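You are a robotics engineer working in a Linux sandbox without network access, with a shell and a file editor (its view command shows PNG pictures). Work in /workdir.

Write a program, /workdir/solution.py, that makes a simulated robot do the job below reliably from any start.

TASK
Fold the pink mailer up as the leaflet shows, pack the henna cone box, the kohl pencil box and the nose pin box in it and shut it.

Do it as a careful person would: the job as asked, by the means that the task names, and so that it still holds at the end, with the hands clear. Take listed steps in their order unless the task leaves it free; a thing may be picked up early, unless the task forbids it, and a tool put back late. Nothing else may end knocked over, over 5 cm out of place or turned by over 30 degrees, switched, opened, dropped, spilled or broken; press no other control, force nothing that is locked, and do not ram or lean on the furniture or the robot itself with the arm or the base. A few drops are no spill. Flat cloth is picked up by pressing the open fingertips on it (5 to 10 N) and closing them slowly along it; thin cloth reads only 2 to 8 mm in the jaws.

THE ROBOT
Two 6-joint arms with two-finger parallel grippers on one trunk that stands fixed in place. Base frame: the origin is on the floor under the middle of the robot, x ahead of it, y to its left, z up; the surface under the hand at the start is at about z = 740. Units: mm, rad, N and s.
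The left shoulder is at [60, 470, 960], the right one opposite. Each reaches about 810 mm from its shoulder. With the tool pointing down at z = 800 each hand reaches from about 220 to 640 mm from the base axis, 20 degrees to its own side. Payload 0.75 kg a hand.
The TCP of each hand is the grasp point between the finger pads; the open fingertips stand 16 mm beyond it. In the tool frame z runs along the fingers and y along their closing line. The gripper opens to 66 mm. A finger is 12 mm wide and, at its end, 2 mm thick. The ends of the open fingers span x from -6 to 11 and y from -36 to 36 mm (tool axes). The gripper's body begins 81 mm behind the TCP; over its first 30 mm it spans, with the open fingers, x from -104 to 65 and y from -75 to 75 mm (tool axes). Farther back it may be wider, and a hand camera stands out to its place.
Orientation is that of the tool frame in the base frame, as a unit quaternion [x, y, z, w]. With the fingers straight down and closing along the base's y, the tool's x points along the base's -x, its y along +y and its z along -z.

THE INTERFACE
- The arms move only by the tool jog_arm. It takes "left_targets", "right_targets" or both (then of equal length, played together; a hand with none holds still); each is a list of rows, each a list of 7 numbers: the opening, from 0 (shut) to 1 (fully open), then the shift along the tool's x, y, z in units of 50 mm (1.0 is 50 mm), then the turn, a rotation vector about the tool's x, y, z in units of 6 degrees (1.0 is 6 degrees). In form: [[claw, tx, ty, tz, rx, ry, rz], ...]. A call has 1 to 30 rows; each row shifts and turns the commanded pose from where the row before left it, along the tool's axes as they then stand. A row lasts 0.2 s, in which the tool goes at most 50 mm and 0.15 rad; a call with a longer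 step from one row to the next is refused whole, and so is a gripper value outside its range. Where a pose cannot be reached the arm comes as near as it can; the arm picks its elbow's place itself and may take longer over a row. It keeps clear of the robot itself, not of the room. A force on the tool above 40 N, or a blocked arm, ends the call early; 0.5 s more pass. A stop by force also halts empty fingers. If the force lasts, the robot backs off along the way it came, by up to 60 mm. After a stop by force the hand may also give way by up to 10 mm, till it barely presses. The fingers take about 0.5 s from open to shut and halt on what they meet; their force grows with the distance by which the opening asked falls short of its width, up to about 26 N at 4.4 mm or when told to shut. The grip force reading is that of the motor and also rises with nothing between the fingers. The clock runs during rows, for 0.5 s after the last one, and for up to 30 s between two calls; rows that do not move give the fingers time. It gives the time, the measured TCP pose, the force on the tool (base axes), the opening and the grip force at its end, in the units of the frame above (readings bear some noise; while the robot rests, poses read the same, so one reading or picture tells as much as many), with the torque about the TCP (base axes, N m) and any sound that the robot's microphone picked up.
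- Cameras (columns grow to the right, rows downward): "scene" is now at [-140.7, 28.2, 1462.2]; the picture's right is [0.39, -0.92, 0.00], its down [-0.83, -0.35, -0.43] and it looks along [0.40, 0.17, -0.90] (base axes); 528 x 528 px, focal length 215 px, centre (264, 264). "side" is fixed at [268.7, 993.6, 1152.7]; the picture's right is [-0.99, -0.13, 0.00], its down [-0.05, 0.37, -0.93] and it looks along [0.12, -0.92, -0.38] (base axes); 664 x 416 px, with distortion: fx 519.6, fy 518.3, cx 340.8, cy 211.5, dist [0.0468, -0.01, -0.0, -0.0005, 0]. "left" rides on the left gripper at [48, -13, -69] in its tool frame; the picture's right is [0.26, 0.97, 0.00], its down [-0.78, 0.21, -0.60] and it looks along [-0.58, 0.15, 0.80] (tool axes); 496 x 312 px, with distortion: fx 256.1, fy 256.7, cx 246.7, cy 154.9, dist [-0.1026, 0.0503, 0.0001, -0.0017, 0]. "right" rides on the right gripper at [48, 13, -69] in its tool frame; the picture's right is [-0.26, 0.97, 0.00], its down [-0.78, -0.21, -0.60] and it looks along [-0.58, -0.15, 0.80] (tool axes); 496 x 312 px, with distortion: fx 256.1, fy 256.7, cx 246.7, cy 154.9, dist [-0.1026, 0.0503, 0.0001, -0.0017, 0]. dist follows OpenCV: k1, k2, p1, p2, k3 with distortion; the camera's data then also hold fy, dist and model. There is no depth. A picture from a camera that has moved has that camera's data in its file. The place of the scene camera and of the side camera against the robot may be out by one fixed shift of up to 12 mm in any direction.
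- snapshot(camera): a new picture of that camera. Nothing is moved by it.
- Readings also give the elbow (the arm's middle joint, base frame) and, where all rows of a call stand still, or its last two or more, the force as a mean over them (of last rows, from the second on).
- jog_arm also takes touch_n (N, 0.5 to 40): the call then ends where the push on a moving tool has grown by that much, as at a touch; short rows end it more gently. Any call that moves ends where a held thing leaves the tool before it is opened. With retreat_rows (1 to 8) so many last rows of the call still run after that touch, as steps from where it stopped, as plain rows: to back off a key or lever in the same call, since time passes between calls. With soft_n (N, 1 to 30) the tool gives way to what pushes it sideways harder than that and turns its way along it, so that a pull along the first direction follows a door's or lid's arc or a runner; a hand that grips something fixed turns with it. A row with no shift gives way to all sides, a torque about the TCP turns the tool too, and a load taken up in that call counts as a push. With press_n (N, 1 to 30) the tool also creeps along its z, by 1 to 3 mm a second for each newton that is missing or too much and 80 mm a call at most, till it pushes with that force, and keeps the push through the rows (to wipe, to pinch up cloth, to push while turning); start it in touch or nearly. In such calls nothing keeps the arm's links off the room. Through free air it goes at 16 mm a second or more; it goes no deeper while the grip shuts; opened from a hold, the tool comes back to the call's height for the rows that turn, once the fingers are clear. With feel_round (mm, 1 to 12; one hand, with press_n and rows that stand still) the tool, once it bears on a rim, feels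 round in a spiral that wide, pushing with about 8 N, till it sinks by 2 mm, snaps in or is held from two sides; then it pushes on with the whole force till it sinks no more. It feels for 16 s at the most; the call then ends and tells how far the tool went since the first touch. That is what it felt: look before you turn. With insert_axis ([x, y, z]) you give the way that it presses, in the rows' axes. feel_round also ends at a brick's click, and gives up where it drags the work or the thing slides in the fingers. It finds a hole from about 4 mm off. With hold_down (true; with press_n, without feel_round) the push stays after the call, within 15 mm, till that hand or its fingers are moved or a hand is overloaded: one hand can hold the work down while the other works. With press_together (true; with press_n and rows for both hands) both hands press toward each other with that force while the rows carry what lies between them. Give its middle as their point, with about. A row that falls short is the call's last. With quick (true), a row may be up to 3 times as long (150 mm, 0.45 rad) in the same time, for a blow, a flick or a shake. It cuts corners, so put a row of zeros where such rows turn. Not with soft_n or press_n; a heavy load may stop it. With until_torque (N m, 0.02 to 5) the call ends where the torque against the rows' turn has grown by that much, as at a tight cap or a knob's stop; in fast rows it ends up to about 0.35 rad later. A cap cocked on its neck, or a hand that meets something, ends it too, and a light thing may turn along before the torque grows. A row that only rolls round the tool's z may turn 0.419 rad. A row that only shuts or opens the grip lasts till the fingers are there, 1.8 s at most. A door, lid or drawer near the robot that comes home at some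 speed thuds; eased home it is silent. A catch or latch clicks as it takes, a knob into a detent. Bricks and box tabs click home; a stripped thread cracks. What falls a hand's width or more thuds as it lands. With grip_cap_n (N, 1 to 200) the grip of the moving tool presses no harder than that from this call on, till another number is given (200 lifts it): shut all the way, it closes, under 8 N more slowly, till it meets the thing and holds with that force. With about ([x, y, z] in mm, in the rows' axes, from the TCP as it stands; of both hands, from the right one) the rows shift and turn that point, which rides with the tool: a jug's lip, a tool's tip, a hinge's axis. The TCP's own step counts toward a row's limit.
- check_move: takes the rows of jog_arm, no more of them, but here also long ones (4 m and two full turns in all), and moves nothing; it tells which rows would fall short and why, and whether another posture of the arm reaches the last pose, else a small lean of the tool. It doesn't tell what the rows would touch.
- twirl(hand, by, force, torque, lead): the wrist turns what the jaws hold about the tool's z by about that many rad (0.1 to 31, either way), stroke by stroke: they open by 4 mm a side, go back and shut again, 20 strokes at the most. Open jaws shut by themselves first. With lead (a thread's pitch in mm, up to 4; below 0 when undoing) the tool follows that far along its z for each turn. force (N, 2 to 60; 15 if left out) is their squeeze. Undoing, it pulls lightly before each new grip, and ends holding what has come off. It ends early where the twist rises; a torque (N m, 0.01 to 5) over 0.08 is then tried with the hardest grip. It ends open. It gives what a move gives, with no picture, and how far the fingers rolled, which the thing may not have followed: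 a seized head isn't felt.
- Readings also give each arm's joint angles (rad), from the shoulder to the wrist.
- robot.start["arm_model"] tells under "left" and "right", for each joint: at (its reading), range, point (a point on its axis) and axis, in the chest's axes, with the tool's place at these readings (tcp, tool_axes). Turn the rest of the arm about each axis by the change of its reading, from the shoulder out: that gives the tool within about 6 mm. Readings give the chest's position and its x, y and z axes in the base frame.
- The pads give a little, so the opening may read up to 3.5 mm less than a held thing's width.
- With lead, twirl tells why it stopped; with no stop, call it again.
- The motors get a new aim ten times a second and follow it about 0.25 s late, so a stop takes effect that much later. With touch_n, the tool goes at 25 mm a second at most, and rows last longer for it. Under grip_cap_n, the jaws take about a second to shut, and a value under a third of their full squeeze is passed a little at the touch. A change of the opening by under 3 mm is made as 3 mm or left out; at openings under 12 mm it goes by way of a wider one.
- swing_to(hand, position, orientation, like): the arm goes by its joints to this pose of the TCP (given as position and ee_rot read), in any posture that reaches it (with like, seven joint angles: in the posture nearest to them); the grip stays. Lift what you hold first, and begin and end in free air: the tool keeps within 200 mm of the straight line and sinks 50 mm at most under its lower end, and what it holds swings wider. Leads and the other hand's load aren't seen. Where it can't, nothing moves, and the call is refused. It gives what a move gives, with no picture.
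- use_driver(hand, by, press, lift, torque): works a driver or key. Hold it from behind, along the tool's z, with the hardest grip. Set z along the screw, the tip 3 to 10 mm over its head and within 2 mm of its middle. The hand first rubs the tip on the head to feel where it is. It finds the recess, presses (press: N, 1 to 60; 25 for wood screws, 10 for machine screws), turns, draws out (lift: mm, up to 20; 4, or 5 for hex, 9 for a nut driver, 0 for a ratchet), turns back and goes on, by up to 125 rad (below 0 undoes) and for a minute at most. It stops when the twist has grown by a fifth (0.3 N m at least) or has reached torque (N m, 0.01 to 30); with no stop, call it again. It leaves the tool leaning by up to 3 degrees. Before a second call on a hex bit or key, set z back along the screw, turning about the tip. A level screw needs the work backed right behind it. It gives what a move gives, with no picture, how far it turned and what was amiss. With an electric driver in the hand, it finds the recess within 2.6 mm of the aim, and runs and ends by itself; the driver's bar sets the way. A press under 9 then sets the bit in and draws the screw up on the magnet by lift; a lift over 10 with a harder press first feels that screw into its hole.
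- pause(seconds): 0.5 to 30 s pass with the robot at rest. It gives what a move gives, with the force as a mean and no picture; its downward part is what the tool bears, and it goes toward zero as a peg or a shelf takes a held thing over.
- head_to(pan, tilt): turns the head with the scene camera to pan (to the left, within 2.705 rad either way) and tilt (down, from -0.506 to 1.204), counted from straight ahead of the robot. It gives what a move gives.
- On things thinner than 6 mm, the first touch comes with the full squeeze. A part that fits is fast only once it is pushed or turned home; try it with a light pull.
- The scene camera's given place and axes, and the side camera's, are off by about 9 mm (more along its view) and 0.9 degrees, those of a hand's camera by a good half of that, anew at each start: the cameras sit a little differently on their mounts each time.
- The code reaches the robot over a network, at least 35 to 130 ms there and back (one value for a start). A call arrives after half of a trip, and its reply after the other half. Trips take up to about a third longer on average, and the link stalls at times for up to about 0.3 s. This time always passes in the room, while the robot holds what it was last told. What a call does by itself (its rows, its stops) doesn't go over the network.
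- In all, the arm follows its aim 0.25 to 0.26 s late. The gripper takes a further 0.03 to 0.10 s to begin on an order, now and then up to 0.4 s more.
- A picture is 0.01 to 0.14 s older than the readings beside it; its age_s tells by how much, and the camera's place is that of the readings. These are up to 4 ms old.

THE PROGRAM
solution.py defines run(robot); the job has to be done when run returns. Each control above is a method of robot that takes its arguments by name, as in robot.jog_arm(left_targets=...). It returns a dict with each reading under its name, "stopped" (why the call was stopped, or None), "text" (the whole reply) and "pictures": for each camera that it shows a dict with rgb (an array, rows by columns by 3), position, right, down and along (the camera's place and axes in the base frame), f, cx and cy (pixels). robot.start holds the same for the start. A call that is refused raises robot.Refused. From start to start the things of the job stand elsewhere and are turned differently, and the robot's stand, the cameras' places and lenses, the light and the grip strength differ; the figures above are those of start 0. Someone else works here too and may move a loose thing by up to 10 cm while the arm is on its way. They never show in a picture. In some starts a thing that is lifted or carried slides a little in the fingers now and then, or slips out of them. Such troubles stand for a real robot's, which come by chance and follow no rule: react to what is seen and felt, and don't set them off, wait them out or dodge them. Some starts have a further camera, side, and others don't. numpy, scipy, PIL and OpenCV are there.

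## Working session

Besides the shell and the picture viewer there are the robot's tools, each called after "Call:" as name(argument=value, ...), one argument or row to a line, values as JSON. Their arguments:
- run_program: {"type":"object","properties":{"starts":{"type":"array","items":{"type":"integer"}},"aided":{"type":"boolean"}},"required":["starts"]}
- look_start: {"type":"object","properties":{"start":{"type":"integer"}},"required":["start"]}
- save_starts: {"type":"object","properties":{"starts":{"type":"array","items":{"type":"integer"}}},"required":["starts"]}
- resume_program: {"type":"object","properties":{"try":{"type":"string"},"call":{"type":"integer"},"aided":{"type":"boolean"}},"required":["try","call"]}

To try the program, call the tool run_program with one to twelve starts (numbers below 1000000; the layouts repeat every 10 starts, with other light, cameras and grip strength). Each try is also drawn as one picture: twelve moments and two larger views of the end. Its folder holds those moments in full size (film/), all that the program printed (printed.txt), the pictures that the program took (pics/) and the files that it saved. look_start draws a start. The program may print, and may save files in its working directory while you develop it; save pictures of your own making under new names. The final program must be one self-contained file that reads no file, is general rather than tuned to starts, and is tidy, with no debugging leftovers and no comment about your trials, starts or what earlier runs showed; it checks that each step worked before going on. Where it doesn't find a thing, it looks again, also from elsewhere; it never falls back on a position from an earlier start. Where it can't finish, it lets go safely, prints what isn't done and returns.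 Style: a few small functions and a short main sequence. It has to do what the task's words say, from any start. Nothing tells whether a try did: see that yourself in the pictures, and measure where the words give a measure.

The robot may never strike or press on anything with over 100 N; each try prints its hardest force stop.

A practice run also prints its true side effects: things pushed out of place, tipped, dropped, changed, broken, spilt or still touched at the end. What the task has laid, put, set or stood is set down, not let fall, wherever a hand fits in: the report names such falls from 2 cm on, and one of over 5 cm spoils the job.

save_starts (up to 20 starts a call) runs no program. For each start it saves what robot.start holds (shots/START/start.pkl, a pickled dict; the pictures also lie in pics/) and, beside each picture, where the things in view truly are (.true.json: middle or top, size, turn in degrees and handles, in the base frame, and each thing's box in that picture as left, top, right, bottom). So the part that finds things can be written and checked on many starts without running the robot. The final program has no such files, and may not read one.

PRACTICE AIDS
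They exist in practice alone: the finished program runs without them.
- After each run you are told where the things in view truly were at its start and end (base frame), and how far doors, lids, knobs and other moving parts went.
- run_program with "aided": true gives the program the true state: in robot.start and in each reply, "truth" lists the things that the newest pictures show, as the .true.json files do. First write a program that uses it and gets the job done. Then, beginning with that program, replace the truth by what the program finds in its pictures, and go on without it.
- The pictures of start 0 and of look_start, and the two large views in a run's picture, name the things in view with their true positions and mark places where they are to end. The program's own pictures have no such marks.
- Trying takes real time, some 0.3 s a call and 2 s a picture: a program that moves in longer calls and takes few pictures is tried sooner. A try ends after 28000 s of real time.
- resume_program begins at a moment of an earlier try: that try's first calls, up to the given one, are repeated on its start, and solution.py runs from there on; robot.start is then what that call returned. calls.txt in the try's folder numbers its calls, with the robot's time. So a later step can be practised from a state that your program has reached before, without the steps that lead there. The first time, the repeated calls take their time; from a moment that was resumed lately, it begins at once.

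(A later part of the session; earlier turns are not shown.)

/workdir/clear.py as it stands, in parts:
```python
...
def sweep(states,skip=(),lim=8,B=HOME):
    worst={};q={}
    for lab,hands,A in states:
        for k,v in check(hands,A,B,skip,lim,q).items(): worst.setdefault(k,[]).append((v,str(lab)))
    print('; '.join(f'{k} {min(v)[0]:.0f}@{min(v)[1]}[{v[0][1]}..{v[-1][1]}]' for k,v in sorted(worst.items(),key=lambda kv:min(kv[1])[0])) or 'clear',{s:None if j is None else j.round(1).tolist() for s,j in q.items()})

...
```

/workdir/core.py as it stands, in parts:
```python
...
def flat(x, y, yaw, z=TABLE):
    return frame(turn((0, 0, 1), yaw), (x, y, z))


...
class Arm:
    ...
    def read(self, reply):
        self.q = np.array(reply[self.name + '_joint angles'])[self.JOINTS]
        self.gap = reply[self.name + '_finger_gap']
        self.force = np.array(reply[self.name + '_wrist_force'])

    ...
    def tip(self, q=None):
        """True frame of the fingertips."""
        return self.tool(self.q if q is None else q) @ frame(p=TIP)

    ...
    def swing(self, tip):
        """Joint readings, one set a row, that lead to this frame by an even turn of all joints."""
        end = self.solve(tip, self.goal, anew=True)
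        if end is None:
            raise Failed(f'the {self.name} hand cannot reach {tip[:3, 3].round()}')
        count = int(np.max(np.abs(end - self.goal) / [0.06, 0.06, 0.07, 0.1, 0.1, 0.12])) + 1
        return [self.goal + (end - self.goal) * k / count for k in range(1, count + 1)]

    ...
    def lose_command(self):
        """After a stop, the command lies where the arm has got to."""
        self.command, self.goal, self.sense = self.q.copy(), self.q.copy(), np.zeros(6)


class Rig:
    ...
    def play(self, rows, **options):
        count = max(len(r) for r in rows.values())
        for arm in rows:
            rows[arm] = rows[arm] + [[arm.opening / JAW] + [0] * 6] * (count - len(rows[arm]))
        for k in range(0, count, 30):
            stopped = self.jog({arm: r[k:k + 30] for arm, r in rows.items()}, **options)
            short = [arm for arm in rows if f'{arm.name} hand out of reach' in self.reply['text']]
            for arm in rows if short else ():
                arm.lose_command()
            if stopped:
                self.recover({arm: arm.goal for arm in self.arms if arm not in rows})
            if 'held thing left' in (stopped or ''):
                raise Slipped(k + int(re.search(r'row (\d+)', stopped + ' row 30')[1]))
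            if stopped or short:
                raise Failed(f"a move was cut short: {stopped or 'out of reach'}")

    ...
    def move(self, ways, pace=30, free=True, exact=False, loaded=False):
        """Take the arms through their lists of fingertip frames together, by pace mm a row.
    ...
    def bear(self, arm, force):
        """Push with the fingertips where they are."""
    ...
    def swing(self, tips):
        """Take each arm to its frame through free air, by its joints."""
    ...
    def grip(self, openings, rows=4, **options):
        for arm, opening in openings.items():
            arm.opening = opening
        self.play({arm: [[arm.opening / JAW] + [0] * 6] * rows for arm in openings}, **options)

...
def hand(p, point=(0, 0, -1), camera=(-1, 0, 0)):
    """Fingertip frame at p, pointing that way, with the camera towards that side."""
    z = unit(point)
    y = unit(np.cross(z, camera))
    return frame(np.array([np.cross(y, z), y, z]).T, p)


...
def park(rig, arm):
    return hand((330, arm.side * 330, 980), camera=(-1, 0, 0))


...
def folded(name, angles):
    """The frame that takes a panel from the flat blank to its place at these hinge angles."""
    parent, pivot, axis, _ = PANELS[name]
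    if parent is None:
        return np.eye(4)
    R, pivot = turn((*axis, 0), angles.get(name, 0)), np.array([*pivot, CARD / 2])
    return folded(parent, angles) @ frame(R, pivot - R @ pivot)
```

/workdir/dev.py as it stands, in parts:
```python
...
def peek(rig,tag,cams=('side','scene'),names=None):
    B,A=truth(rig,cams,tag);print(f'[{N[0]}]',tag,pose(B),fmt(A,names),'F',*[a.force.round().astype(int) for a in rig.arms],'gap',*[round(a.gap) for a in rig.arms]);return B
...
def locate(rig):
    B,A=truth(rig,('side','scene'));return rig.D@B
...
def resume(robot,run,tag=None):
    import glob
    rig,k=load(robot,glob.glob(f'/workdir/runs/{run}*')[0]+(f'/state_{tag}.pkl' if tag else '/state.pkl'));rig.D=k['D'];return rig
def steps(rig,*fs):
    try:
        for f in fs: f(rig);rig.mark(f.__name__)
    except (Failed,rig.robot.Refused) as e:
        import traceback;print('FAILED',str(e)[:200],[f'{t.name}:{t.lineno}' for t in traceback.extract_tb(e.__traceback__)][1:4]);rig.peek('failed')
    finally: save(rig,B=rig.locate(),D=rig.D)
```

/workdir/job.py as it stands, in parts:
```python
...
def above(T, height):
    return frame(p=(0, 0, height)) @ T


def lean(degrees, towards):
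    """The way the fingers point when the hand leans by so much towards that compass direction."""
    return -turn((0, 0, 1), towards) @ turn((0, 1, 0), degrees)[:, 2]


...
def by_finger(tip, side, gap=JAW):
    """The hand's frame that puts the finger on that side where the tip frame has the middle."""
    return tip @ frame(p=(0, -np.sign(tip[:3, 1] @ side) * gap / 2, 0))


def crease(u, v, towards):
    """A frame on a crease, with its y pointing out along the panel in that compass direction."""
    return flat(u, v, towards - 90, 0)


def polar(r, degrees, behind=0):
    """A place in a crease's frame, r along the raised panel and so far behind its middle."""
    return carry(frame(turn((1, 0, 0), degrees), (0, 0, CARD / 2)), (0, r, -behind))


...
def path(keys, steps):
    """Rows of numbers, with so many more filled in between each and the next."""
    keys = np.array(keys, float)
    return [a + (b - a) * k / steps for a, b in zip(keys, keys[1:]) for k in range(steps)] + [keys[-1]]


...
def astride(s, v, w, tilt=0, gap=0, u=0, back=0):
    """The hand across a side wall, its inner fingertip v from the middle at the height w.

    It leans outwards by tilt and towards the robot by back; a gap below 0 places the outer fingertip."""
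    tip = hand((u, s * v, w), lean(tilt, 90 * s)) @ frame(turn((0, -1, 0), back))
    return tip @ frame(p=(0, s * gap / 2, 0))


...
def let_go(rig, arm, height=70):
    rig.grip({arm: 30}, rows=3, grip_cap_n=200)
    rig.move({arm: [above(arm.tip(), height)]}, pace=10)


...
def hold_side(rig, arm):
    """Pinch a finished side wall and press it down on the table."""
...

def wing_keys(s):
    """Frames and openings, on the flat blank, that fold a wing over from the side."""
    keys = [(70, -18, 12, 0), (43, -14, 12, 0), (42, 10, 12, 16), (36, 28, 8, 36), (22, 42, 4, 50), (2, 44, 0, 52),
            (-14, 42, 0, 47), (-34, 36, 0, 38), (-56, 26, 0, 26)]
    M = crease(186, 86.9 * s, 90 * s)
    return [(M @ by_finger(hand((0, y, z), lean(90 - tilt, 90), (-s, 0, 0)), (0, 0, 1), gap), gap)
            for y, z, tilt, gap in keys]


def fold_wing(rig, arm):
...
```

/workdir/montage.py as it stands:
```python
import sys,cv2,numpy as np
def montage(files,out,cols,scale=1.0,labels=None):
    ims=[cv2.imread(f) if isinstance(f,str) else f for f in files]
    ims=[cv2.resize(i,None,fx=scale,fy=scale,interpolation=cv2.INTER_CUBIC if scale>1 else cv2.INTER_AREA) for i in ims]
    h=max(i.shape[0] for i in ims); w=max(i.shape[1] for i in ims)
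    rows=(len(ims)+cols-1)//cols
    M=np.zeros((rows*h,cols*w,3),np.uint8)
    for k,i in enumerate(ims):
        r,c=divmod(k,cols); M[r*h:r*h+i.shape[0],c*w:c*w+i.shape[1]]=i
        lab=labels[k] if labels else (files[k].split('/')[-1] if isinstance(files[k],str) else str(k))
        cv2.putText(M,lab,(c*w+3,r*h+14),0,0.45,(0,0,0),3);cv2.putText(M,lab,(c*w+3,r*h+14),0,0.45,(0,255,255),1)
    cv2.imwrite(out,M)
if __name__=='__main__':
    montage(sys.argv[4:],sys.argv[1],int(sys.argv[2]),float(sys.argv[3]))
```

```bash
cd /workdir && cat > solution.py <<'E'
import sys; sys.path.insert(0,'/workdir')
from dev import *
from job import *
def run(robot):
    rig=resume(robot,'055','press_r');L,R=rig.arms
    def wing_l(rig):
        hold_side(rig,R);rig.peek('held');fold_wing(rig,L);let_go(rig,R)
    def wing_r(rig):
        hold_side(rig,L);rig.peek('held');fold_wing(rig,R);let_go(rig,L);rig.swing({a:park(rig,a) for a in rig.arms})
    steps(rig,wing_l,wing_r)
E
cat clear.py; cat t9.py; cat show.py
```

```text
from dev import *
from scipy.spatial import cKDTree
def _box(x,y,z,n=6):
    g=[np.linspace(a,b,max(2,int(abs(b-a)/n)+1)) for a,b in (x,y,z)]
    P=np.stack(np.meshgrid(*g,indexing='ij'),-1);m=np.zeros(P.shape[:3],bool);m[[0,-1]]=m[:,[0,-1]]=m[:,:,[0,-1]]=True
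    return P[m]
import functools
@functools.cache
def hand_points(gap,side=1):
    out={}
    for s,n in ((1,'+'),(-1,'-')):
        f=[]
        for d in np.r_[0:70:2.5]:
            for x in np.linspace(-4.6-0.358*min(d,62),5+0.208*min(d,62),3+int(d/8)):
                for y in (0,1+0.41*min(d,58)): f.append((x,s*(gap/2+y),-d))
        f=np.array(f);out['tip'+n]=f[f[:,2]>-9];out['fin'+n]=np.r_[f[f[:,2]<=-9],_box((-22,18),(s*gap/2,s*(gap/2+25)),(-88,-70))]
    out['rail']=_box((-22,16),(-76,76),(-113,-89))
    out['cam']=_box((20,61),(-13*side-12,-13*side+12),(-110,-87))
    out['d405']=_box((-119,-25),(-22,22),(-155,-112),9)
    out['body']=_box((-32,22),(-22,22),(-235,-113),9)
    return out
def panel_dist(P,name,A):
    T=folded(name,A);Q=carry(np.linalg.inv(T),P);poly=np.array(PANELS[name][3],float)
    a,b=poly,np.roll(poly,-1,0);d=b-a
    t=np.clip(((Q[:,None,:2]-a)*d).sum(2)/(d*d).sum(1),0,1);e=np.linalg.norm(Q[:,None,:2]-a-t[...,None]*d,axis=2).min(1)
    cr=d[:,0]*(Q[:,None,1]-a[:,1])-d[:,1]*(Q[:,None,0]-a[:,0]);ins=(cr>=0).all(1)|(cr<=0).all(1)
    return np.hypot(np.where(ins,0,e),np.maximum(np.abs(Q[:,2]-1.5)-1.5,0))
from job import *
_st=pickle.load(open('/workdir/shots/16/start.pkl','rb'))
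ARMS={1:Arm('left',_st),-1:Arm('right',_st)}
W={1:1,-1:1}
def check(hands,A,B=HOME,skip=(),lim=10,q={}):
    """hands: {side:(tip frame in base, gap)} -> {what:clearance}"""
    out={};pts={}
    for s,(T,gap) in hands.items():
        n='LR'[s<0];arm=ARMS[s];hp={k:carry(T,v) for k,v in hand_points(gap,s).items()};pts[s]=np.concatenate(list(hp.values()))
        j=arm.solve(T,q[s]) if q.get(s) is not None else arm.solve(T,arm.zero,anew=W[s])
        if j is None: out[n+' IK']=-99
        else:
            if q.get(s) is not None and np.abs(j-q[s]).max()>0.6: out[n+' jump']=-np.abs(j-q[s]).max()
            if abs(j[4])<0.2: out[n+' sing']=abs(j[4])
        q[s]=j
        for k,P in hp.items():
            Q=carry(np.linalg.inv(B),P)
            if k[:3] not in('tip','fin'): out[f'{n}{k}/table']=Q[:,2].min()
            elif Q[:,2].min()<0: out[f'{n}{k}/table']=Q[:,2].min()
            out[f'{n}{k}/plate']=np.hypot(np.maximum(P[:,0]-165,0),np.maximum(P[:,2]-835,0)).min()-12
            for name in PANELS:
                if np.linalg.norm(Q.mean(0)-carry(folded(name,A),(*np.mean(PANELS[name][3],0),0)))>210: continue
                key=f'{n}{k}/{short(name)}'
                if not any(x in key for x in skip): out[key]=panel_dist(Q,name,A).min()
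    if len(pts)==2: out['hands']=cKDTree(pts[1]).query(pts[-1])[0].min()-25
    return {k:v for k,v in out.items() if v<lim}
def sweep(states,skip=(),lim=8,B=HOME):
    worst={};q={}
    for lab,hands,A in states:
        for k,v in check(hands,A,B,skip,lim,q).items(): worst.setdefault(k,[]).append((v,str(lab)))
    print('; '.join(f'{k} {min(v)[0]:.0f}@{min(v)[1]}[{v[0][1]}..{v[-1][1]}]' for k,v in sorted(worst.items(),key=lambda kv:min(kv[1])[0])) or 'clear',{s:None if j is None else j.round(1).tolist() for s,j in q.items()})

def best(make,grid,A,skip=(),n=4,B=HOME,cap=25):
    res=[]
    for g in itertools.product(*grid):
        c=check(make(*g),A,B,skip,cap,{});k=min(c,key=c.get) if c else '';res.append((round(min(c.values(),default=cap),1),g,k))
    res.sort(key=lambda r:-r[0]);return ' | '.join(f'{r[0]} {r[1]} {r[2]}' for r in res[:n])
from clear import *
B=flat(361,19,-2)
E={(w+' ear',t):90 for w in ('front','back') for t in (1,-1)}
A={'front':88,'back':87,'lid':-52,**E,**{(n,t):90 for n in ('outer','top','inner') for t in (1,-1)}}
for s in (1,-1):
  n='LR'[s<0];o='RL'[s<0]
  lid=B@folded('lid',A)
  sweep([(a,{-s:(B@astride(-s,95,36,u=-11,back=30),9),s:(lid@T,g)},{**A,('wing',s):a}) for (T,g),a in zip(wing_keys(s),(0,0,15,40,62,87,110,135,157))],skip=('tip',o+'fin'),B=B,lim=40)
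import sys,glob
from montage import montage
d=sorted(glob.glob('runs/*'))[-1] if len(sys.argv)<2 or sys.argv[1]=='-' else glob.glob(f'runs/{sys.argv[1]}*')[0]
pat=sys.argv[2] if len(sys.argv)>2 else 's*'
f=sorted(glob.glob(f'{d}/{pat}.jpg'))
cols=int(sys.argv[3]) if len(sys.argv)>3 else 3
montage(f,'v/a.png',cols,float(sys.argv[4]) if len(sys.argv)>4 else 0.8);print(d,len(f))
```

Call:
resume_program(
  try="055_start16",
  call=624,
  aided=true,
)

```text
start 16: the program ran to its end; ended at 987 s after 47 calls; force stops 0; side effects: none; picture: runs/056_start16/film.png
truly, at the start (base frame, mm): pink mailer middle [330.0, 42.0, 741.0], turned -94.0 degrees; henna cone box middle [614.0, 385.0, 749.0], turned -178.0 degrees; pink mailer inside top [334.0, 42.0, 743.0], turned -94.0 degrees; kohl pencil box middle [559.0, -178.0, 748.0], turned -93.0 degrees; nose pin box middle [668.0, -114.0, 749.0], turned 90.0 degrees; pink mailer left outer wall middle [339.0, 172.0, 741.0], turned to -0.0 degrees (shut 90.0, open 0.0); pink mailer left wall top middle [341.0, 207.0, 741.0], turned to 0.0 degrees (shut 90.0, open 0.0); pink mailer left front ear middle [252.0, 168.0, 741.0], turned to -0.0 degrees (shut 90.0, open 0.0); pink mailer left inner wall middle [343.0, 241.0, 741.0], turned to 0.0 degrees (shut 90.0, open 0.0); pink mailer left back ear middle [424.0, 157.0, 741.0], turned to 0.0 degrees (shut 90.0, open 0.0); pink mailer front wall middle [243.0, 48.0, 741.0], turned to -0.0 degrees (shut 90.0, open 0.0); pink mailer right outer wall middle [322.0, -87.0, 741.0], turned to -0.0 degrees (shut 90.0, open 0.0); pink mailer right front ear middle [236.0, -72.0, 741.0], turned to -0.0 degrees (shut 90.0, open 0.0); pink mailer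 right wall top middle [320.0, -122.0, 741.0], turned to 0.0 degrees (shut 90.0, open 0.0); pink mailer right inner wall middle [317.0, -156.0, 741.0], turned to 0.0 degrees (shut 90.0, open 0.0); pink mailer back wall middle [418.0, 37.0, 741.0], turned to -0.0 degrees (shut 90.0, open 0.0)
truly, at the end (base frame, mm): pink mailer middle [359.0, 23.0, 741.0], turned -92.0 degrees; henna cone box middle [614.0, 385.0, 749.0], turned -178.0 degrees; pink mailer inside top [363.0, 23.0, 743.0], turned -92.0 degrees; kohl pencil box middle [272.0, -388.0, 748.0], turned 90.0 degrees; nose pin box middle [668.0, -114.0, 749.0], turned 90.0 degrees; pink mailer right wall top middle [356.0, -72.0, 805.0], turned to 78.7 degrees (shut 90.0, open 0.0); pink mailer right inner wall middle [356.0, -68.0, 775.0], turned to 100.5 degrees (shut 90.0, open 0.0); pink mailer right outer wall middle [356.0, -75.0, 773.0], turned to 89.7 degrees (shut 90.0, open 0.0); pink mailer right front ear middle [325.0, -71.0, 772.0], turned to 89.5 degrees (shut 90.0, open 0.0); pink mailer right lid wing middle [426.0, -89.0, 858.0], turned to 0.1 degrees (shut 90.0, open 0.0); pink mailer front wall middle [302.0, 25.0, 773.0], turned to 89.4 degrees (shut 90.0, open 0.0); pink mailer left lid wing middle [430.0, 131.0, 859.0], turned to 8.3 degrees (shut 90.0, open 0.0); pink mailer back wall middle [415.0, 22.0, 773.0], turned to 91.1 degrees (shut 90.0, open 0.0); pink mailer lid middle [429.0, 21.0, 857.0], turned to -16.9 degrees (shut 90.0, open 0.0); pink mailer tuck flap middle [452.0, 21.0, 937.0], turned to -0.0 degrees (shut 90.0, open 0.0); pink mailer left wall top middle [362.0, 119.0, 805.0], turned to 76.3 degrees (shut 90.0, open 0.0)
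truly, parts that move: pink mailer left outer wall turns from 90 (shut) to 0 (open) degrees: -0 at the start, -0 to 90.4 on the way, 89.7 at the end; pink mailer left wall top turns from 90 (shut) to 0 (open) degrees: 0 at the start, 0 to 79.5 on the way, 76.3 at the end; pink mailer left front ear turns from 90 (shut) to 0 (open) degrees: -0 at the start, -0 to 90 on the way, 89.5 at the end; pink mailer left inner wall turns from 90 (shut) to 0 (open) degrees: 0 at the start, 0 to 120 on the way, 102.8 at the end; pink mailer left back ear turns from 90 (shut) to 0 (open) degrees: 0 at the start, 0 to 0 on the way, 0 at the end; pink mailer front wall turns from 90 (shut) to 0 (open) degrees: -0 at the start, -0 to 89.4 on the way, 89.4 at the end; pink mailer right outer wall turns from 90 (shut) to 0 (open) degrees: -0 at the start, -0 to 90.5 on the way, 89.7 at the end; pink mailer right front ear turns from 90 (shut) to 0 (open) degrees: -0 at the start, -0 to 90.2 on the way, 89.5 at the end
[1] held [361.7  23.2  -2.9] Rt=80 Ri=100 Ro=90 Rbe=90 front=89 back=89 lid=-52 Li=103 Lt=76 Lfe=90 F [ 4 -3  1] [ 0 -1 17] gap 0 8
[2] wing [361.2  23.2  -2.9] Lw=0 back=89 Rw=0 F [ 0  1 -3] [-1 -2 17] gap 0 8
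[3] wing [361.2  23.1  -2.9] Lw=4 Rw=0 back=90 F [ 6 -1 -5] [-1 -2 18] gap 16 8
[4] wing [361.2  21.7  -2.9] Lw=8 Rw=0 back=90 lid=-36 F [-3  3  2] [-2 -6 22] gap 36 9
[5] wing [361.3  21.4  -2.8] Lw=15 Rw=0 back=90 F [-3  5  2] [-4 -7 22] gap 49 9
[6] wing [361.3  21.5  -2.9] Lw=18 Rw=0 lid=-22 back=90 F [-2  4  1] [-2 -3 18] gap 52 9
[7] wing [361.8  21.1  -3.8] Lw=21 lid=-20 Rw=0 back=90 F [-3  5  3] [-2 -2 15] gap 47 9
[8] wing [361.9  21.2  -3.7] Lw=23 lid=-18 Rw=0 back=91 F [-3  4  2] [ 0 -2 17] gap 38 9
[9] wing [362.1  21.1  -3.9] Lw=20 lid=-22 Rw=0 back=91 F [-3 10  4] [-3 -6 18] gap 26 9
FAILED a move was cut short: out of reach ['wing_l:7', 'let_go:294', 'grip:330']
[10] failed [359.2  23.4  -1.8] Rt=79 Ri=100 Ro=90 front=89 Lw=8 back=91 lid=-17 Lt=76 Li=103 F [ 5 -1 -3] [0 0 0] gap 60 30
```

```bash
cd /workdir && python show.py - 's*' 3 0.8 && cat runs/056_start16/calls.txt | tail -25
```

```text
runs/056_start16 10
647 967.5 s snapshot
648 968.7 s jog_arm
649 968.8 s snapshot
650 968.8 s snapshot
651 970.2 s jog_arm
652 970.2 s snapshot
653 970.3 s snapshot
654 971.5 s jog_arm
655 971.5 s snapshot
656 971.6 s snapshot
657 973.0 s jog_arm
658 973.0 s snapshot
659 973.1 s snapshot
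660 974.5 s jog_arm
661 974.6 s snapshot
662 974.6 s snapshot
663 979.2 s pause
664 980.5 s jog_arm
665 983.2 s jog_arm
666 984.6 s jog_arm
667 986.4 s jog_arm
668 986.4 s snapshot
669 986.5 s snapshot
670 986.5 s snapshot
671 986.6 s snapshot
```

View /workdir/v/a.png

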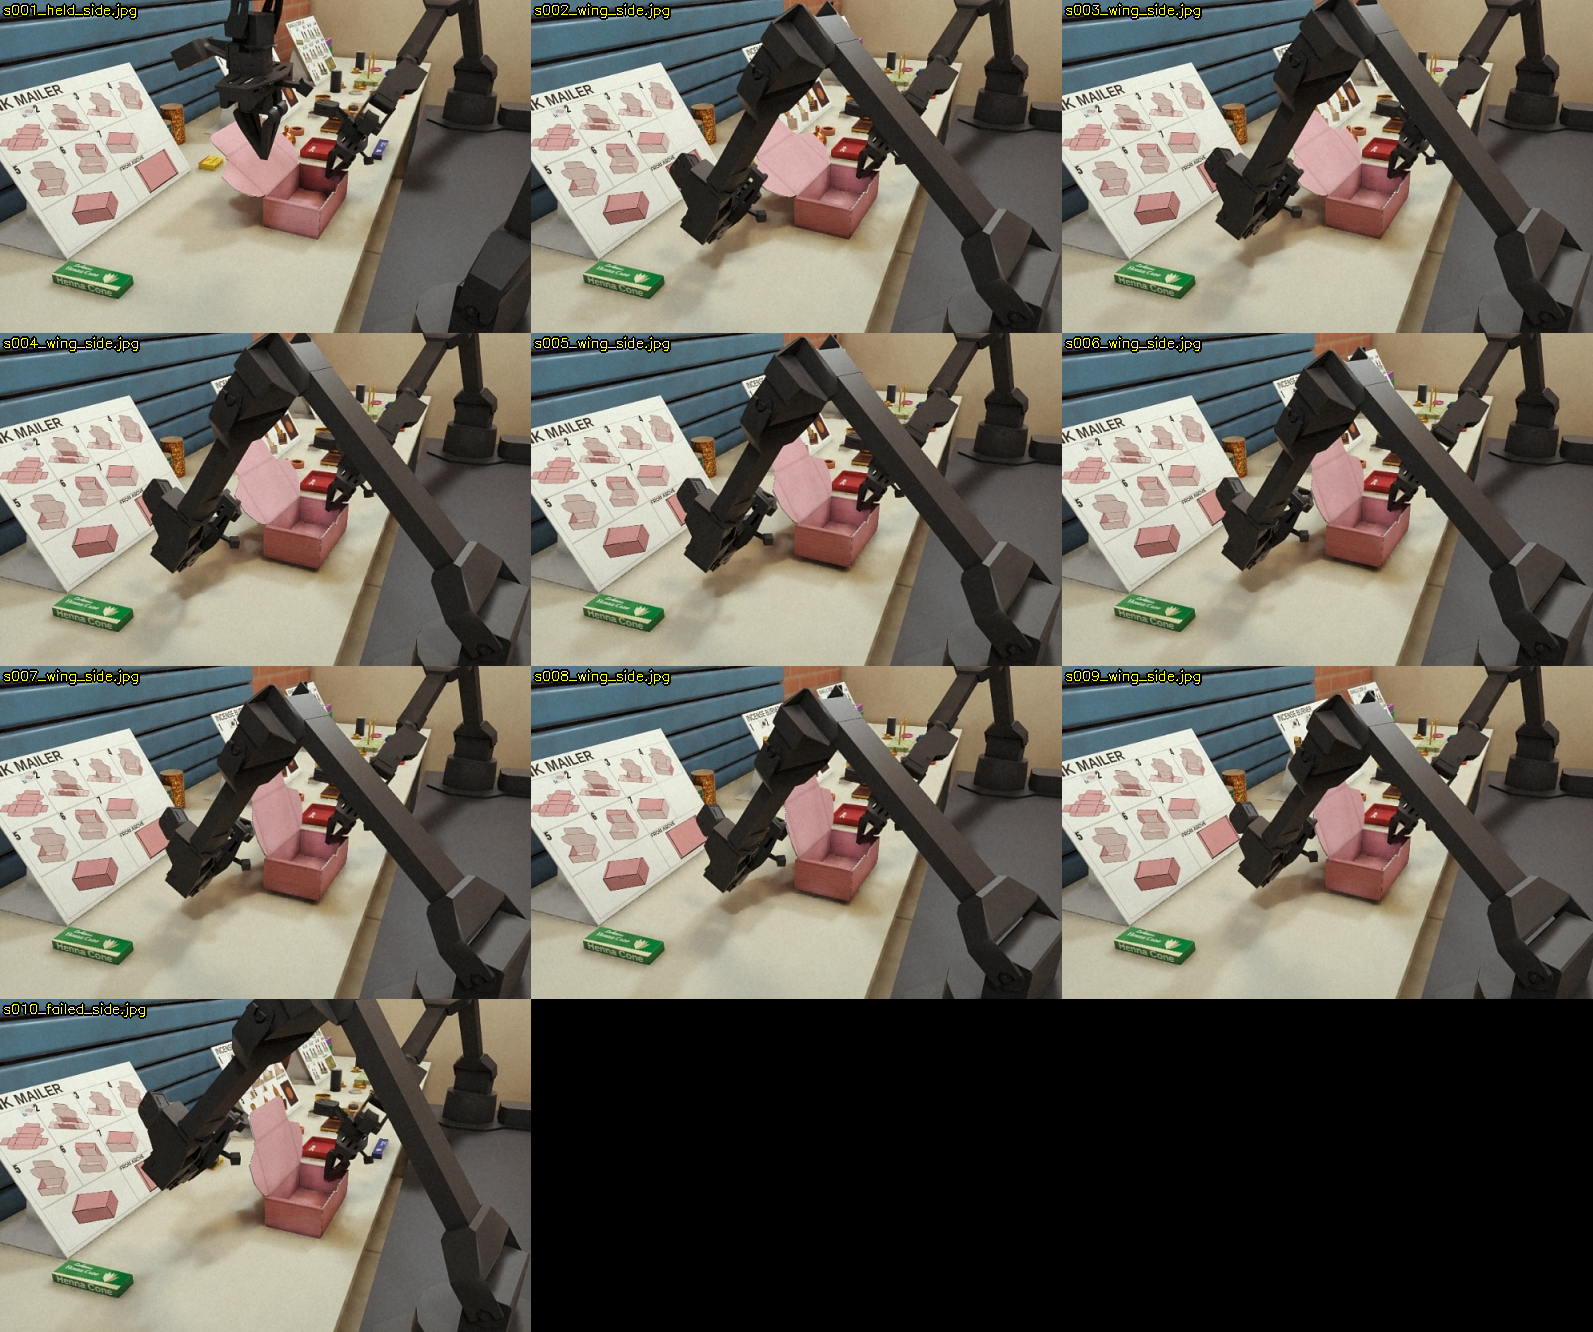

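```bash
cd /workdir
python - <<'E'
s=open('job.py').read()
i=s.index('def wing_keys')
s=s[:i]+'''def round_wing(s, a, r=14):
    """The hand with a wing between its fingers, which is bent by the angle a."""
    out = polar(1, a) - polar(0, a)
    return crease(176, 86.9 * s, 90 * s) @ hand(polar(r, a), -out - (0.6 * s, 0, 0), (-s, 0, 0))


def wing_keys(s):
    """Frames and openings, on the flat blank, that squeeze a raised wing over from the side."""
    keys = [(75, 25, 8, 46), (30, 25, 6, 46), (14, 33, 3, 48), (0, 37, 0, 48), (-16, 36, 0, 42), (-34, 33, 0, 35),
            (-56, 25, 0, 25)]
    M = crease(186, 86.9 * s, 90 * s)
    return [(M @ by_finger(hand((0, y, z), lean(90 - tilt, 90), (-s, 0, 0)), (0, 0, 1), gap), gap)
            for y, z, tilt, gap in keys]


def fold_wing(rig, arm):
    s = arm.side
    lid = rig.locate() @ folded('lid', rig.A)
    rig.grip({arm: 44}, rows=1, grip_cap_n=200)
    rig.swing({arm: above(lid @ round_wing(s, 0, 80), 70)})
    rig.move({arm: [lid @ round_wing(s, 0, 80), lid @ round_wing(s, 0)]}, pace=15)
    rig.grip({arm: 8}, rows=3)
    rig.peek('round', names='lid back Lw Rw')
    for aa in ((15, 30), (45, 60), (75, 90, 105)):
        rig.move({arm: [lid @ round_wing(s, a) for a in aa]}, pace=8, free=False)
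        rig.peek('turn', names='lid back Lw Rw')
    rig.robot.pause(seconds=2)
    rig.move({arm: [(lid @ round_wing(s, a), 22) for a in (90, 70, 50)] + [lid @ round_wing(s, 50, 75)]}, pace=12, free=False)
    rig.peek('turned', names='lid back Lw Rw')
    keys = [(lid @ tip, gap) for tip, gap in wing_keys(s)]
    rig.move({arm: [(lid @ round_wing(s, 15, 90), 46), keys[0]]})
    for key in keys[1:]:
        rig.move({arm: [key]}, pace=6, free=False)
        rig.peek('wing', names='lid back Lw Rw')
    rig.robot.pause(seconds=4)
    rig.move({arm: keys[-2::-1]}, pace=10, free=False)
    rig.move({arm: [above(keys[0][0], 90)]})
'''
open('job.py','w').write(s)
s=open('core.py').read()
s=s.replace("""            for arm in rows if short else ():
                arm.lose_command()""","""            for arm in rows if short else ():
                print(self.reply['text'][:400])
                arm.lose_command()""")
open('core.py','w').write(s)
E
cat > t9.py <<'E'
from clear import *
B=flat(361,19,-2)
E={(w+' ear',t):90 for w in ('front','back') for t in (1,-1)}
A={'front':88,'back':87,'lid':-52,**E,**{(n,t):90 for n in ('outer','top','inner') for t in (1,-1)}}
for s in (1,-1):
  n='LR'[s<0];o='RL'[s<0]
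  lid=B@folded('lid',A);H={-s:(B@astride(-s,95,36,u=-11,back=30),9)}
  sweep([(a,{**H,s:(lid@round_wing(s,a,r),8)},{**A,('wing',s):a}) for a,r in [(0,80)]+[(a,14) for a in range(0,106,15)]+[(50,14),(50,75),(15,90)]]+
  [(a,{**H,s:(lid@T,g)},{**A,('wing',s):a}) for (T,g),a in zip(wing_keys(s),(40,40,65,90,110,135,157))],skip=('tip',o+'fin',n+'w'),B=B,lim=40)
E
python t9.py
```

```text
L jump -1@50[50..40]; Lfin+/lid 0@157[0..157]; Lfin-/lid 14@105[0..157]; Lfin+/flap 19@157[90..157]; Lcam/Lo 22@157[157..157]; Lcam/Lt 23@157[157..157]; Lcam/Lbe 26@157[157..157]; Lcam/back 26@157[157..157]; Lcam/Li 28@157[157..157]; Lfin-/flap 29@157[90..157]; Lcam/lid 32@157[157..157]; Lrail/lid 32@157[157..157]; Rcam/front 38@0[0..157]; Rcam/Ro 39@0[0..157]; Rcam/Rt 39@0[0..157]; Lrail/table 40@40[40..40] {-1: [1.1, 0.6, 1.7, -0.8, 0.7, 1.7], 1: [0.5, 1.0, 1.5, 1.9, 1.3, -1.5]}
R jump -1@50[50..40]; Rfin-/lid 0@157[0..157]; Rfin+/lid 14@105[0..157]; Rfin-/flap 19@157[90..157]; Rcam/Ro 22@157[157..157]; Rcam/Rt 23@157[157..157]; Rcam/Rbe 26@157[157..157]; Rcam/back 26@157[157..157]; Rcam/Ri 28@157[157..157]; Rfin+/flap 29@157[90..157]; Rcam/lid 32@157[157..157]; Rrail/lid 32@157[157..157]; Lcam/front 38@0[0..157]; Lcam/Lo 39@0[0..157]; Lcam/Lt 39@0[0..157]; Rrail/table 40@40[40..40] {1: [1.1, 0.5, 1.9, -0.8, 0.6, 1.7], -1: [0.5, 1.0, 1.5, 2.0, 1.2, -1.6]}
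```

Call:
resume_program(
  try="055_start16",
  call=624,
  aided=true,
)

```text
start 16: the program ran to its end; ended at 1006 s after 57 calls; force stops 0; side effects: none; picture: runs/057_start16/film.png
truly, at the start (base frame, mm): pink mailer middle [330.0, 42.0, 741.0], turned -94.0 degrees; henna cone box middle [614.0, 385.0, 749.0], turned -178.0 degrees; pink mailer inside top [334.0, 42.0, 743.0], turned -94.0 degrees; kohl pencil box middle [559.0, -178.0, 748.0], turned -93.0 degrees; nose pin box middle [668.0, -114.0, 749.0], turned 90.0 degrees; pink mailer left outer wall middle [339.0, 172.0, 741.0], turned to -0.0 degrees (shut 90.0, open 0.0); pink mailer left wall top middle [341.0, 207.0, 741.0], turned to 0.0 degrees (shut 90.0, open 0.0); pink mailer left front ear middle [252.0, 168.0, 741.0], turned to -0.0 degrees (shut 90.0, open 0.0); pink mailer left inner wall middle [343.0, 241.0, 741.0], turned to 0.0 degrees (shut 90.0, open 0.0); pink mailer left back ear middle [424.0, 157.0, 741.0], turned to 0.0 degrees (shut 90.0, open 0.0); pink mailer front wall middle [243.0, 48.0, 741.0], turned to -0.0 degrees (shut 90.0, open 0.0); pink mailer right outer wall middle [322.0, -87.0, 741.0], turned to -0.0 degrees (shut 90.0, open 0.0); pink mailer right front ear middle [236.0, -72.0, 741.0], turned to -0.0 degrees (shut 90.0, open 0.0); pink mailer right wall top middle [320.0, -122.0, 741.0], turned to 0.0 degrees (shut 90.0, open 0.0); pink mailer right inner wall middle [317.0, -156.0, 741.0], turned to 0.0 degrees (shut 90.0, open 0.0); pink mailer back wall middle [418.0, 37.0, 741.0], turned to -0.0 degrees (shut 90.0, open 0.0)
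truly, at the end (base frame, mm): pink mailer middle [361.0, 24.0, 741.0], turned -92.0 degrees; henna cone box middle [614.0, 385.0, 749.0], turned -178.0 degrees; pink mailer inside top [365.0, 24.0, 743.0], turned -92.0 degrees; kohl pencil box middle [272.0, -388.0, 748.0], turned 90.0 degrees; nose pin box middle [668.0, -114.0, 749.0], turned 90.0 degrees; pink mailer right wall top middle [357.0, -71.0, 805.0], turned to 78.7 degrees (shut 90.0, open 0.0); pink mailer right inner wall middle [357.0, -67.0, 775.0], turned to 100.5 degrees (shut 90.0, open 0.0); pink mailer right outer wall middle [357.0, -75.0, 773.0], turned to 89.7 degrees (shut 90.0, open 0.0); pink mailer right front ear middle [325.0, -70.0, 772.0], turned to 89.5 degrees (shut 90.0, open 0.0); pink mailer right back ear middle [389.0, -72.0, 772.0], turned to 89.5 degrees (shut 90.0, open 0.0); pink mailer front wall middle [304.0, 26.0, 773.0], turned to 89.4 degrees (shut 90.0, open 0.0); pink mailer back wall middle [417.0, 22.0, 773.0], turned to 89.5 degrees (shut 90.0, open 0.0); pink mailer right lid wing middle [458.0, -90.0, 837.0], turned to 0.1 degrees (shut 90.0, open 0.0); pink mailer left lid wing middle [452.0, 107.0, 856.0], turned to 90.0 degrees (shut 90.0, open 0.0); pink mailer lid middle [462.0, 20.0, 837.0], turned to -53.7 degrees (shut 90.0, open 0.0); pink mailer left inner wall middle [364.0, 115.0, 775.0], turned to 102.8 degrees (shut 90.0, open 0.0)
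truly, parts that move: pink mailer left outer wall turns from 90 (shut) to 0 (open) degrees: -0 at the start, -0 to 89.7 on the way, 89.7 at the end; pink mailer left wall top turns from 90 (shut) to 0 (open) degrees: 0 at the start, 0 to 76.3 on the way, 76.3 at the end; pink mailer left front ear turns from 90 (shut) to 0 (open) degrees: -0 at the start, -0 to -0 on the way, -0 at the end; pink mailer left inner wall turns from 90 (shut) to 0 (open) degrees: 0 at the start, 0 to 102.8 on the way, 102.8 at the end; pink mailer left back ear turns from 90 (shut) to 0 (open) degrees: 0 at the start, 0 to 0 on the way, 0 at the end; pink mailer front wall turns from 90 (shut) to 0 (open) degrees: -0 at the start, -0 to 89.4 on the way, 89.4 at the end; pink mailer right outer wall turns from 90 (shut) to 0 (open) degrees: -0 at the start, -0 to 90.3 on the way, 89.7 at the end; pink mailer right front ear turns from 90 (shut) to 0 (open) degrees: -0 at the start, -0 to 89.5 on the way, 89.5 at the end
[1] held [361.7  23.9  -2.9] Rt=80 Ri=100 Ro=90 Rbe=90 front=89 back=89 lid=-52 Li=103 Lt=76 Lo=90 F [ 5 -2  1] [ 1  2 17] gap 0 9
[2] round [361.5  23.9  -2.8] Lw=-0 lid=-53 back=89 Rw=0 F [1 0 1] [ 1  1 18] gap 8 8
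[3] turn [361.6  23.8  -2.9] Lw=17 lid=-50 back=89 Rw=0 F [ 7 -2 -3] [ 0  1 19] gap 8 8
[4] turn [361.7  23.5  -3.1] Lw=46 lid=-52 back=89 Rw=0 F [ 0  0 -3] [-1  0 20] gap 8 8
[5] turn [361.8  23.9  -3. ] Lw=94 lid=-54 back=89 Rw=0 F [-5  7  0] [ 0  0 20] gap 8 8
[6] turned [361.8  23.8  -2.9] Lw=50 back=89 Rw=0 F [ 4 -3 -1] [ 0  0 19] gap 22 8
[7] wing [361.6  23.7  -2.7] Lw=50 back=89 Rw=0 lid=-52 F [-2  2  2] [ 0  1 16] gap 46 8
[8] wing [361.7  23.7  -2.9] Lw=64 back=89 lid=-52 Rw=0 F [-3  2  2] [ 0  0 17] gap 49 8
[9] wing [361.8  23.4  -3. ] Lw=84 lid=-52 back=89 Rw=0 F [-4  3  3] [ 0 -1 18] gap 49 8
[10] wing [362.   23.3  -3.2] Lw=109 lid=-53 back=89 Rw=0 F [-4  4  3] [ 0  0 19] gap 42 8
[11] wing [362.   23.5  -3.1] Lw=135 lid=-53 back=89 Rw=0 F [-3  3  3] [ 0  0 19] gap 35 8
[12] wing [362.   23.5  -3.1] Lw=156 lid=-53 back=90 Rw=0 F [-4  4  3] [ 0  0 20] gap 25 8
clock: 1005.7
left_position: [477.2, 198.8, 931.9]
left_ee_rot: [0.212, 0.719, -0.629, 0.204]
left_wrist_force: [4.2, -1.0, -3.5]
left_mean force: [4.9, -0.83, -2.82]
left_wrist_torque: [-0.07, 0.0, -0.05]
left_finger_gap: 44.9
left_grip_force: 0.0
left_joint angles: [0.176, 0.585, 0.0, 1.813, 1.634, 1.342, -1.422]
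left_elbow: [271.9, 431.8, 1177.0]
right_position: [338.0, -70.5, 797.7]
right_ee_r
FAILED a move was cut short: out of reach ['wing_l:7', 'let_go:294', 'grip:331']
[13] failed [360.7  24.   -2.1] Rt=79 Ri=100 Ro=90 Rbe=90 front=89 back=90 Lw=90 lid=-54 Li=103 Lt=76 F [ 4 -1 -4] [ 0 -1  0] gap 45 30
```

```bash
cd /workdir && python - <<'E'
s=open('core.py').read()
s=s.replace("print(self.reply['text'][:400])","print([l for l in self.reply['text'].splitlines() if 'reach' in l])")
open('core.py','w').write(s)
s=open('job.py').read()
s=s.replace('''    rig.grip({arm: 30}, rows=3, grip_cap_n=200)
    rig.move({arm: [above(arm.tip(), height)]}, pace=10)''','''    rig.bear(arm, (0, 0, 0))
    rig.grip({arm: 30}, rows=3, grip_cap_n=200)
    rig.move({arm: [above(arm.tip(), height)]}, pace=10)''')
s=s.replace("""        rig.peek('turn', names='lid back Lw Rw')
""","").replace("""    rig.peek('round', names='lid back Lw Rw')
""","").replace("""        rig.move({arm: [key]}, pace=6, free=False)
        rig.peek('wing', names='lid back Lw Rw')
    rig.robot.pause(seconds=4)""","""        rig.move({arm: [key]}, pace=6, free=False)
    rig.peek('wing', names='lid back Lw Rw')
    rig.robot.pause(seconds=4)""")
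open('job.py','w').write(s)
E
```

```text
(no output)
```

Call:
resume_program(
  try="055_start16",
  call=624,
  aided=true,
)

```text
start 16: the program ran to its end; ended at 1082 s after 85 calls; force stops 0; side effects: none; picture: runs/058_start16/film.png
truly, at the start (base frame, mm): pink mailer middle [330.0, 42.0, 741.0], turned -94.0 degrees; henna cone box middle [614.0, 385.0, 749.0], turned -178.0 degrees; pink mailer inside top [334.0, 42.0, 743.0], turned -94.0 degrees; kohl pencil box middle [559.0, -178.0, 748.0], turned -93.0 degrees; nose pin box middle [668.0, -114.0, 749.0], turned 90.0 degrees; pink mailer left outer wall middle [339.0, 172.0, 741.0], turned to -0.0 degrees (shut 90.0, open 0.0); pink mailer left wall top middle [341.0, 207.0, 741.0], turned to 0.0 degrees (shut 90.0, open 0.0); pink mailer left front ear middle [252.0, 168.0, 741.0], turned to -0.0 degrees (shut 90.0, open 0.0); pink mailer left inner wall middle [343.0, 241.0, 741.0], turned to 0.0 degrees (shut 90.0, open 0.0); pink mailer left back ear middle [424.0, 157.0, 741.0], turned to 0.0 degrees (shut 90.0, open 0.0); pink mailer front wall middle [243.0, 48.0, 741.0], turned to -0.0 degrees (shut 90.0, open 0.0); pink mailer right outer wall middle [322.0, -87.0, 741.0], turned to -0.0 degrees (shut 90.0, open 0.0); pink mailer right front ear middle [236.0, -72.0, 741.0], turned to -0.0 degrees (shut 90.0, open 0.0); pink mailer right wall top middle [320.0, -122.0, 741.0], turned to 0.0 degrees (shut 90.0, open 0.0); pink mailer right inner wall middle [317.0, -156.0, 741.0], turned to 0.0 degrees (shut 90.0, open 0.0); pink mailer back wall middle [418.0, 37.0, 741.0], turned to -0.0 degrees (shut 90.0, open 0.0)
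truly, at the end (base frame, mm): pink mailer middle [358.0, 19.0, 741.0], turned -93.0 degrees; henna cone box middle [614.0, 385.0, 749.0], turned -178.0 degrees; pink mailer inside top [362.0, 19.0, 743.0], turned -93.0 degrees; kohl pencil box middle [272.0, -388.0, 748.0], turned 90.0 degrees; nose pin box middle [668.0, -114.0, 749.0], turned 90.0 degrees; scrap tray middle [423.0, -320.0, 751.0], turned -90.0 degrees; pink mailer left wall top middle [363.0, 114.0, 805.0], turned to 74.9 degrees (shut 90.0, open 0.0); pink mailer left lid wing middle [452.0, 101.0, 856.0], turned to 90.8 degrees (shut 90.0, open 0.0); pink mailer right lid wing middle [444.0, -79.0, 855.0], turned to 72.4 degrees (shut 90.0, open 0.0); pink mailer left outer wall middle [363.0, 117.0, 773.0], turned to 89.7 degrees (shut 90.0, open 0.0); pink mailer left inner wall middle [363.0, 110.0, 775.0], turned to 104.2 degrees (shut 90.0, open 0.0); pink mailer right wall top middle [354.0, -76.0, 805.0], turned to 78.6 degrees (shut 90.0, open 0.0); pierced copper dome middle [543.0, -350.0, 769.0], turned 90.0 degrees; incense burner middle [423.0, -550.0, 771.0], turned -90.0 degrees; pink mailer right outer wall middle [354.0, -79.0, 773.0], turned to 89.7 degrees (shut 90.0, open 0.0); pink mailer right inner wall middle [354.0, -72.0, 775.0], turned to 100.6 degrees (shut 90.0, open 0.0)
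truly, parts that move: pink mailer left outer wall turns from 90 (shut) to 0 (open) degrees: -0 at the start, -0 to 90.3 on the way, 89.7 at the end; pink mailer left wall top turns from 90 (shut) to 0 (open) degrees: 0 at the start, 0 to 76.3 on the way, 74.9 at the end; pink mailer left front ear turns from 90 (shut) to 0 (open) degrees: -0 at the start, -0 to -0 on the way, -0 at the end; pink mailer left inner wall turns from 90 (shut) to 0 (open) degrees: 0 at the start, 0 to 104.2 on the way, 104.2 at the end; pink mailer left back ear turns from 90 (shut) to 0 (open) degrees: 0 at the start, 0 to 0 on the way, 0 at the end; pink mailer front wall turns from 90 (shut) to 0 (open) degrees: -0 at the start, -0 to 89.5 on the way, 89.5 at the end; pink mailer right outer wall turns from 90 (shut) to 0 (open) degrees: -0 at the start, -0 to 90.4 on the way, 89.7 at the end; pink mailer right front ear turns from 90 (shut) to 0 (open) degrees: -0 at the start, -0 to -0 on the way, -0 at the end
[1] held [361.5  23.5  -2.7] Rt=80 Ri=100 Ro=90 Rbe=90 front=89 back=89 lid=-52 Li=103 Lt=76 Lo=90 F [ 5 -2  1] [ 1  2 18] gap 0 8
[2] turned [361.4  23.3  -2.7] Lw=50 back=89 Rw=0 F [ 5 -2 -1] [ 2  1 18] gap 22 8
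[3] wing [361.5  22.9  -2.8] Lw=157 lid=-52 back=90 Rw=0 F [-4  3  3] [ 0  0 20] gap 24 8
[4] == wing_l [359.7  23.   -2.1] Rt=79 Ri=101 Ro=90 Rbe=90 Lw=91 front=89 back=90 lid=-54 Lt=76 F [ 5  0 -3] [ 0  0 -3] gap 46 30
[5] held [359.9  19.7  -1.8] Lt=76 Li=104 Lo=90 Ri=101 Ro=90 front=89 Rbe=90 Lw=91 back=90 lid=-53 F [-2 -1 17] [-1 -1 -3] gap 8 30
[6] turned [359.3  20.9  -1.9] Rw=50 Lw=91 back=90 lid=-52 F [-1  1 17] [ 4  3 -1] gap 8 22
[7] wing [359.5  21.5  -1.6] Rw=156 lid=-52 back=90 Lw=91 F [-1  3 18] [-3 -5  2] gap 8 25
slip 17
[8] == wing_r [358.4  19.1  -2.7] Lt=75 Lw=91 Rw=72 Lo=90 Li=104 Rt=79 Ro=90 Ri=101 F [ 4 -2  0] [4 2 1] gap 30 47
```

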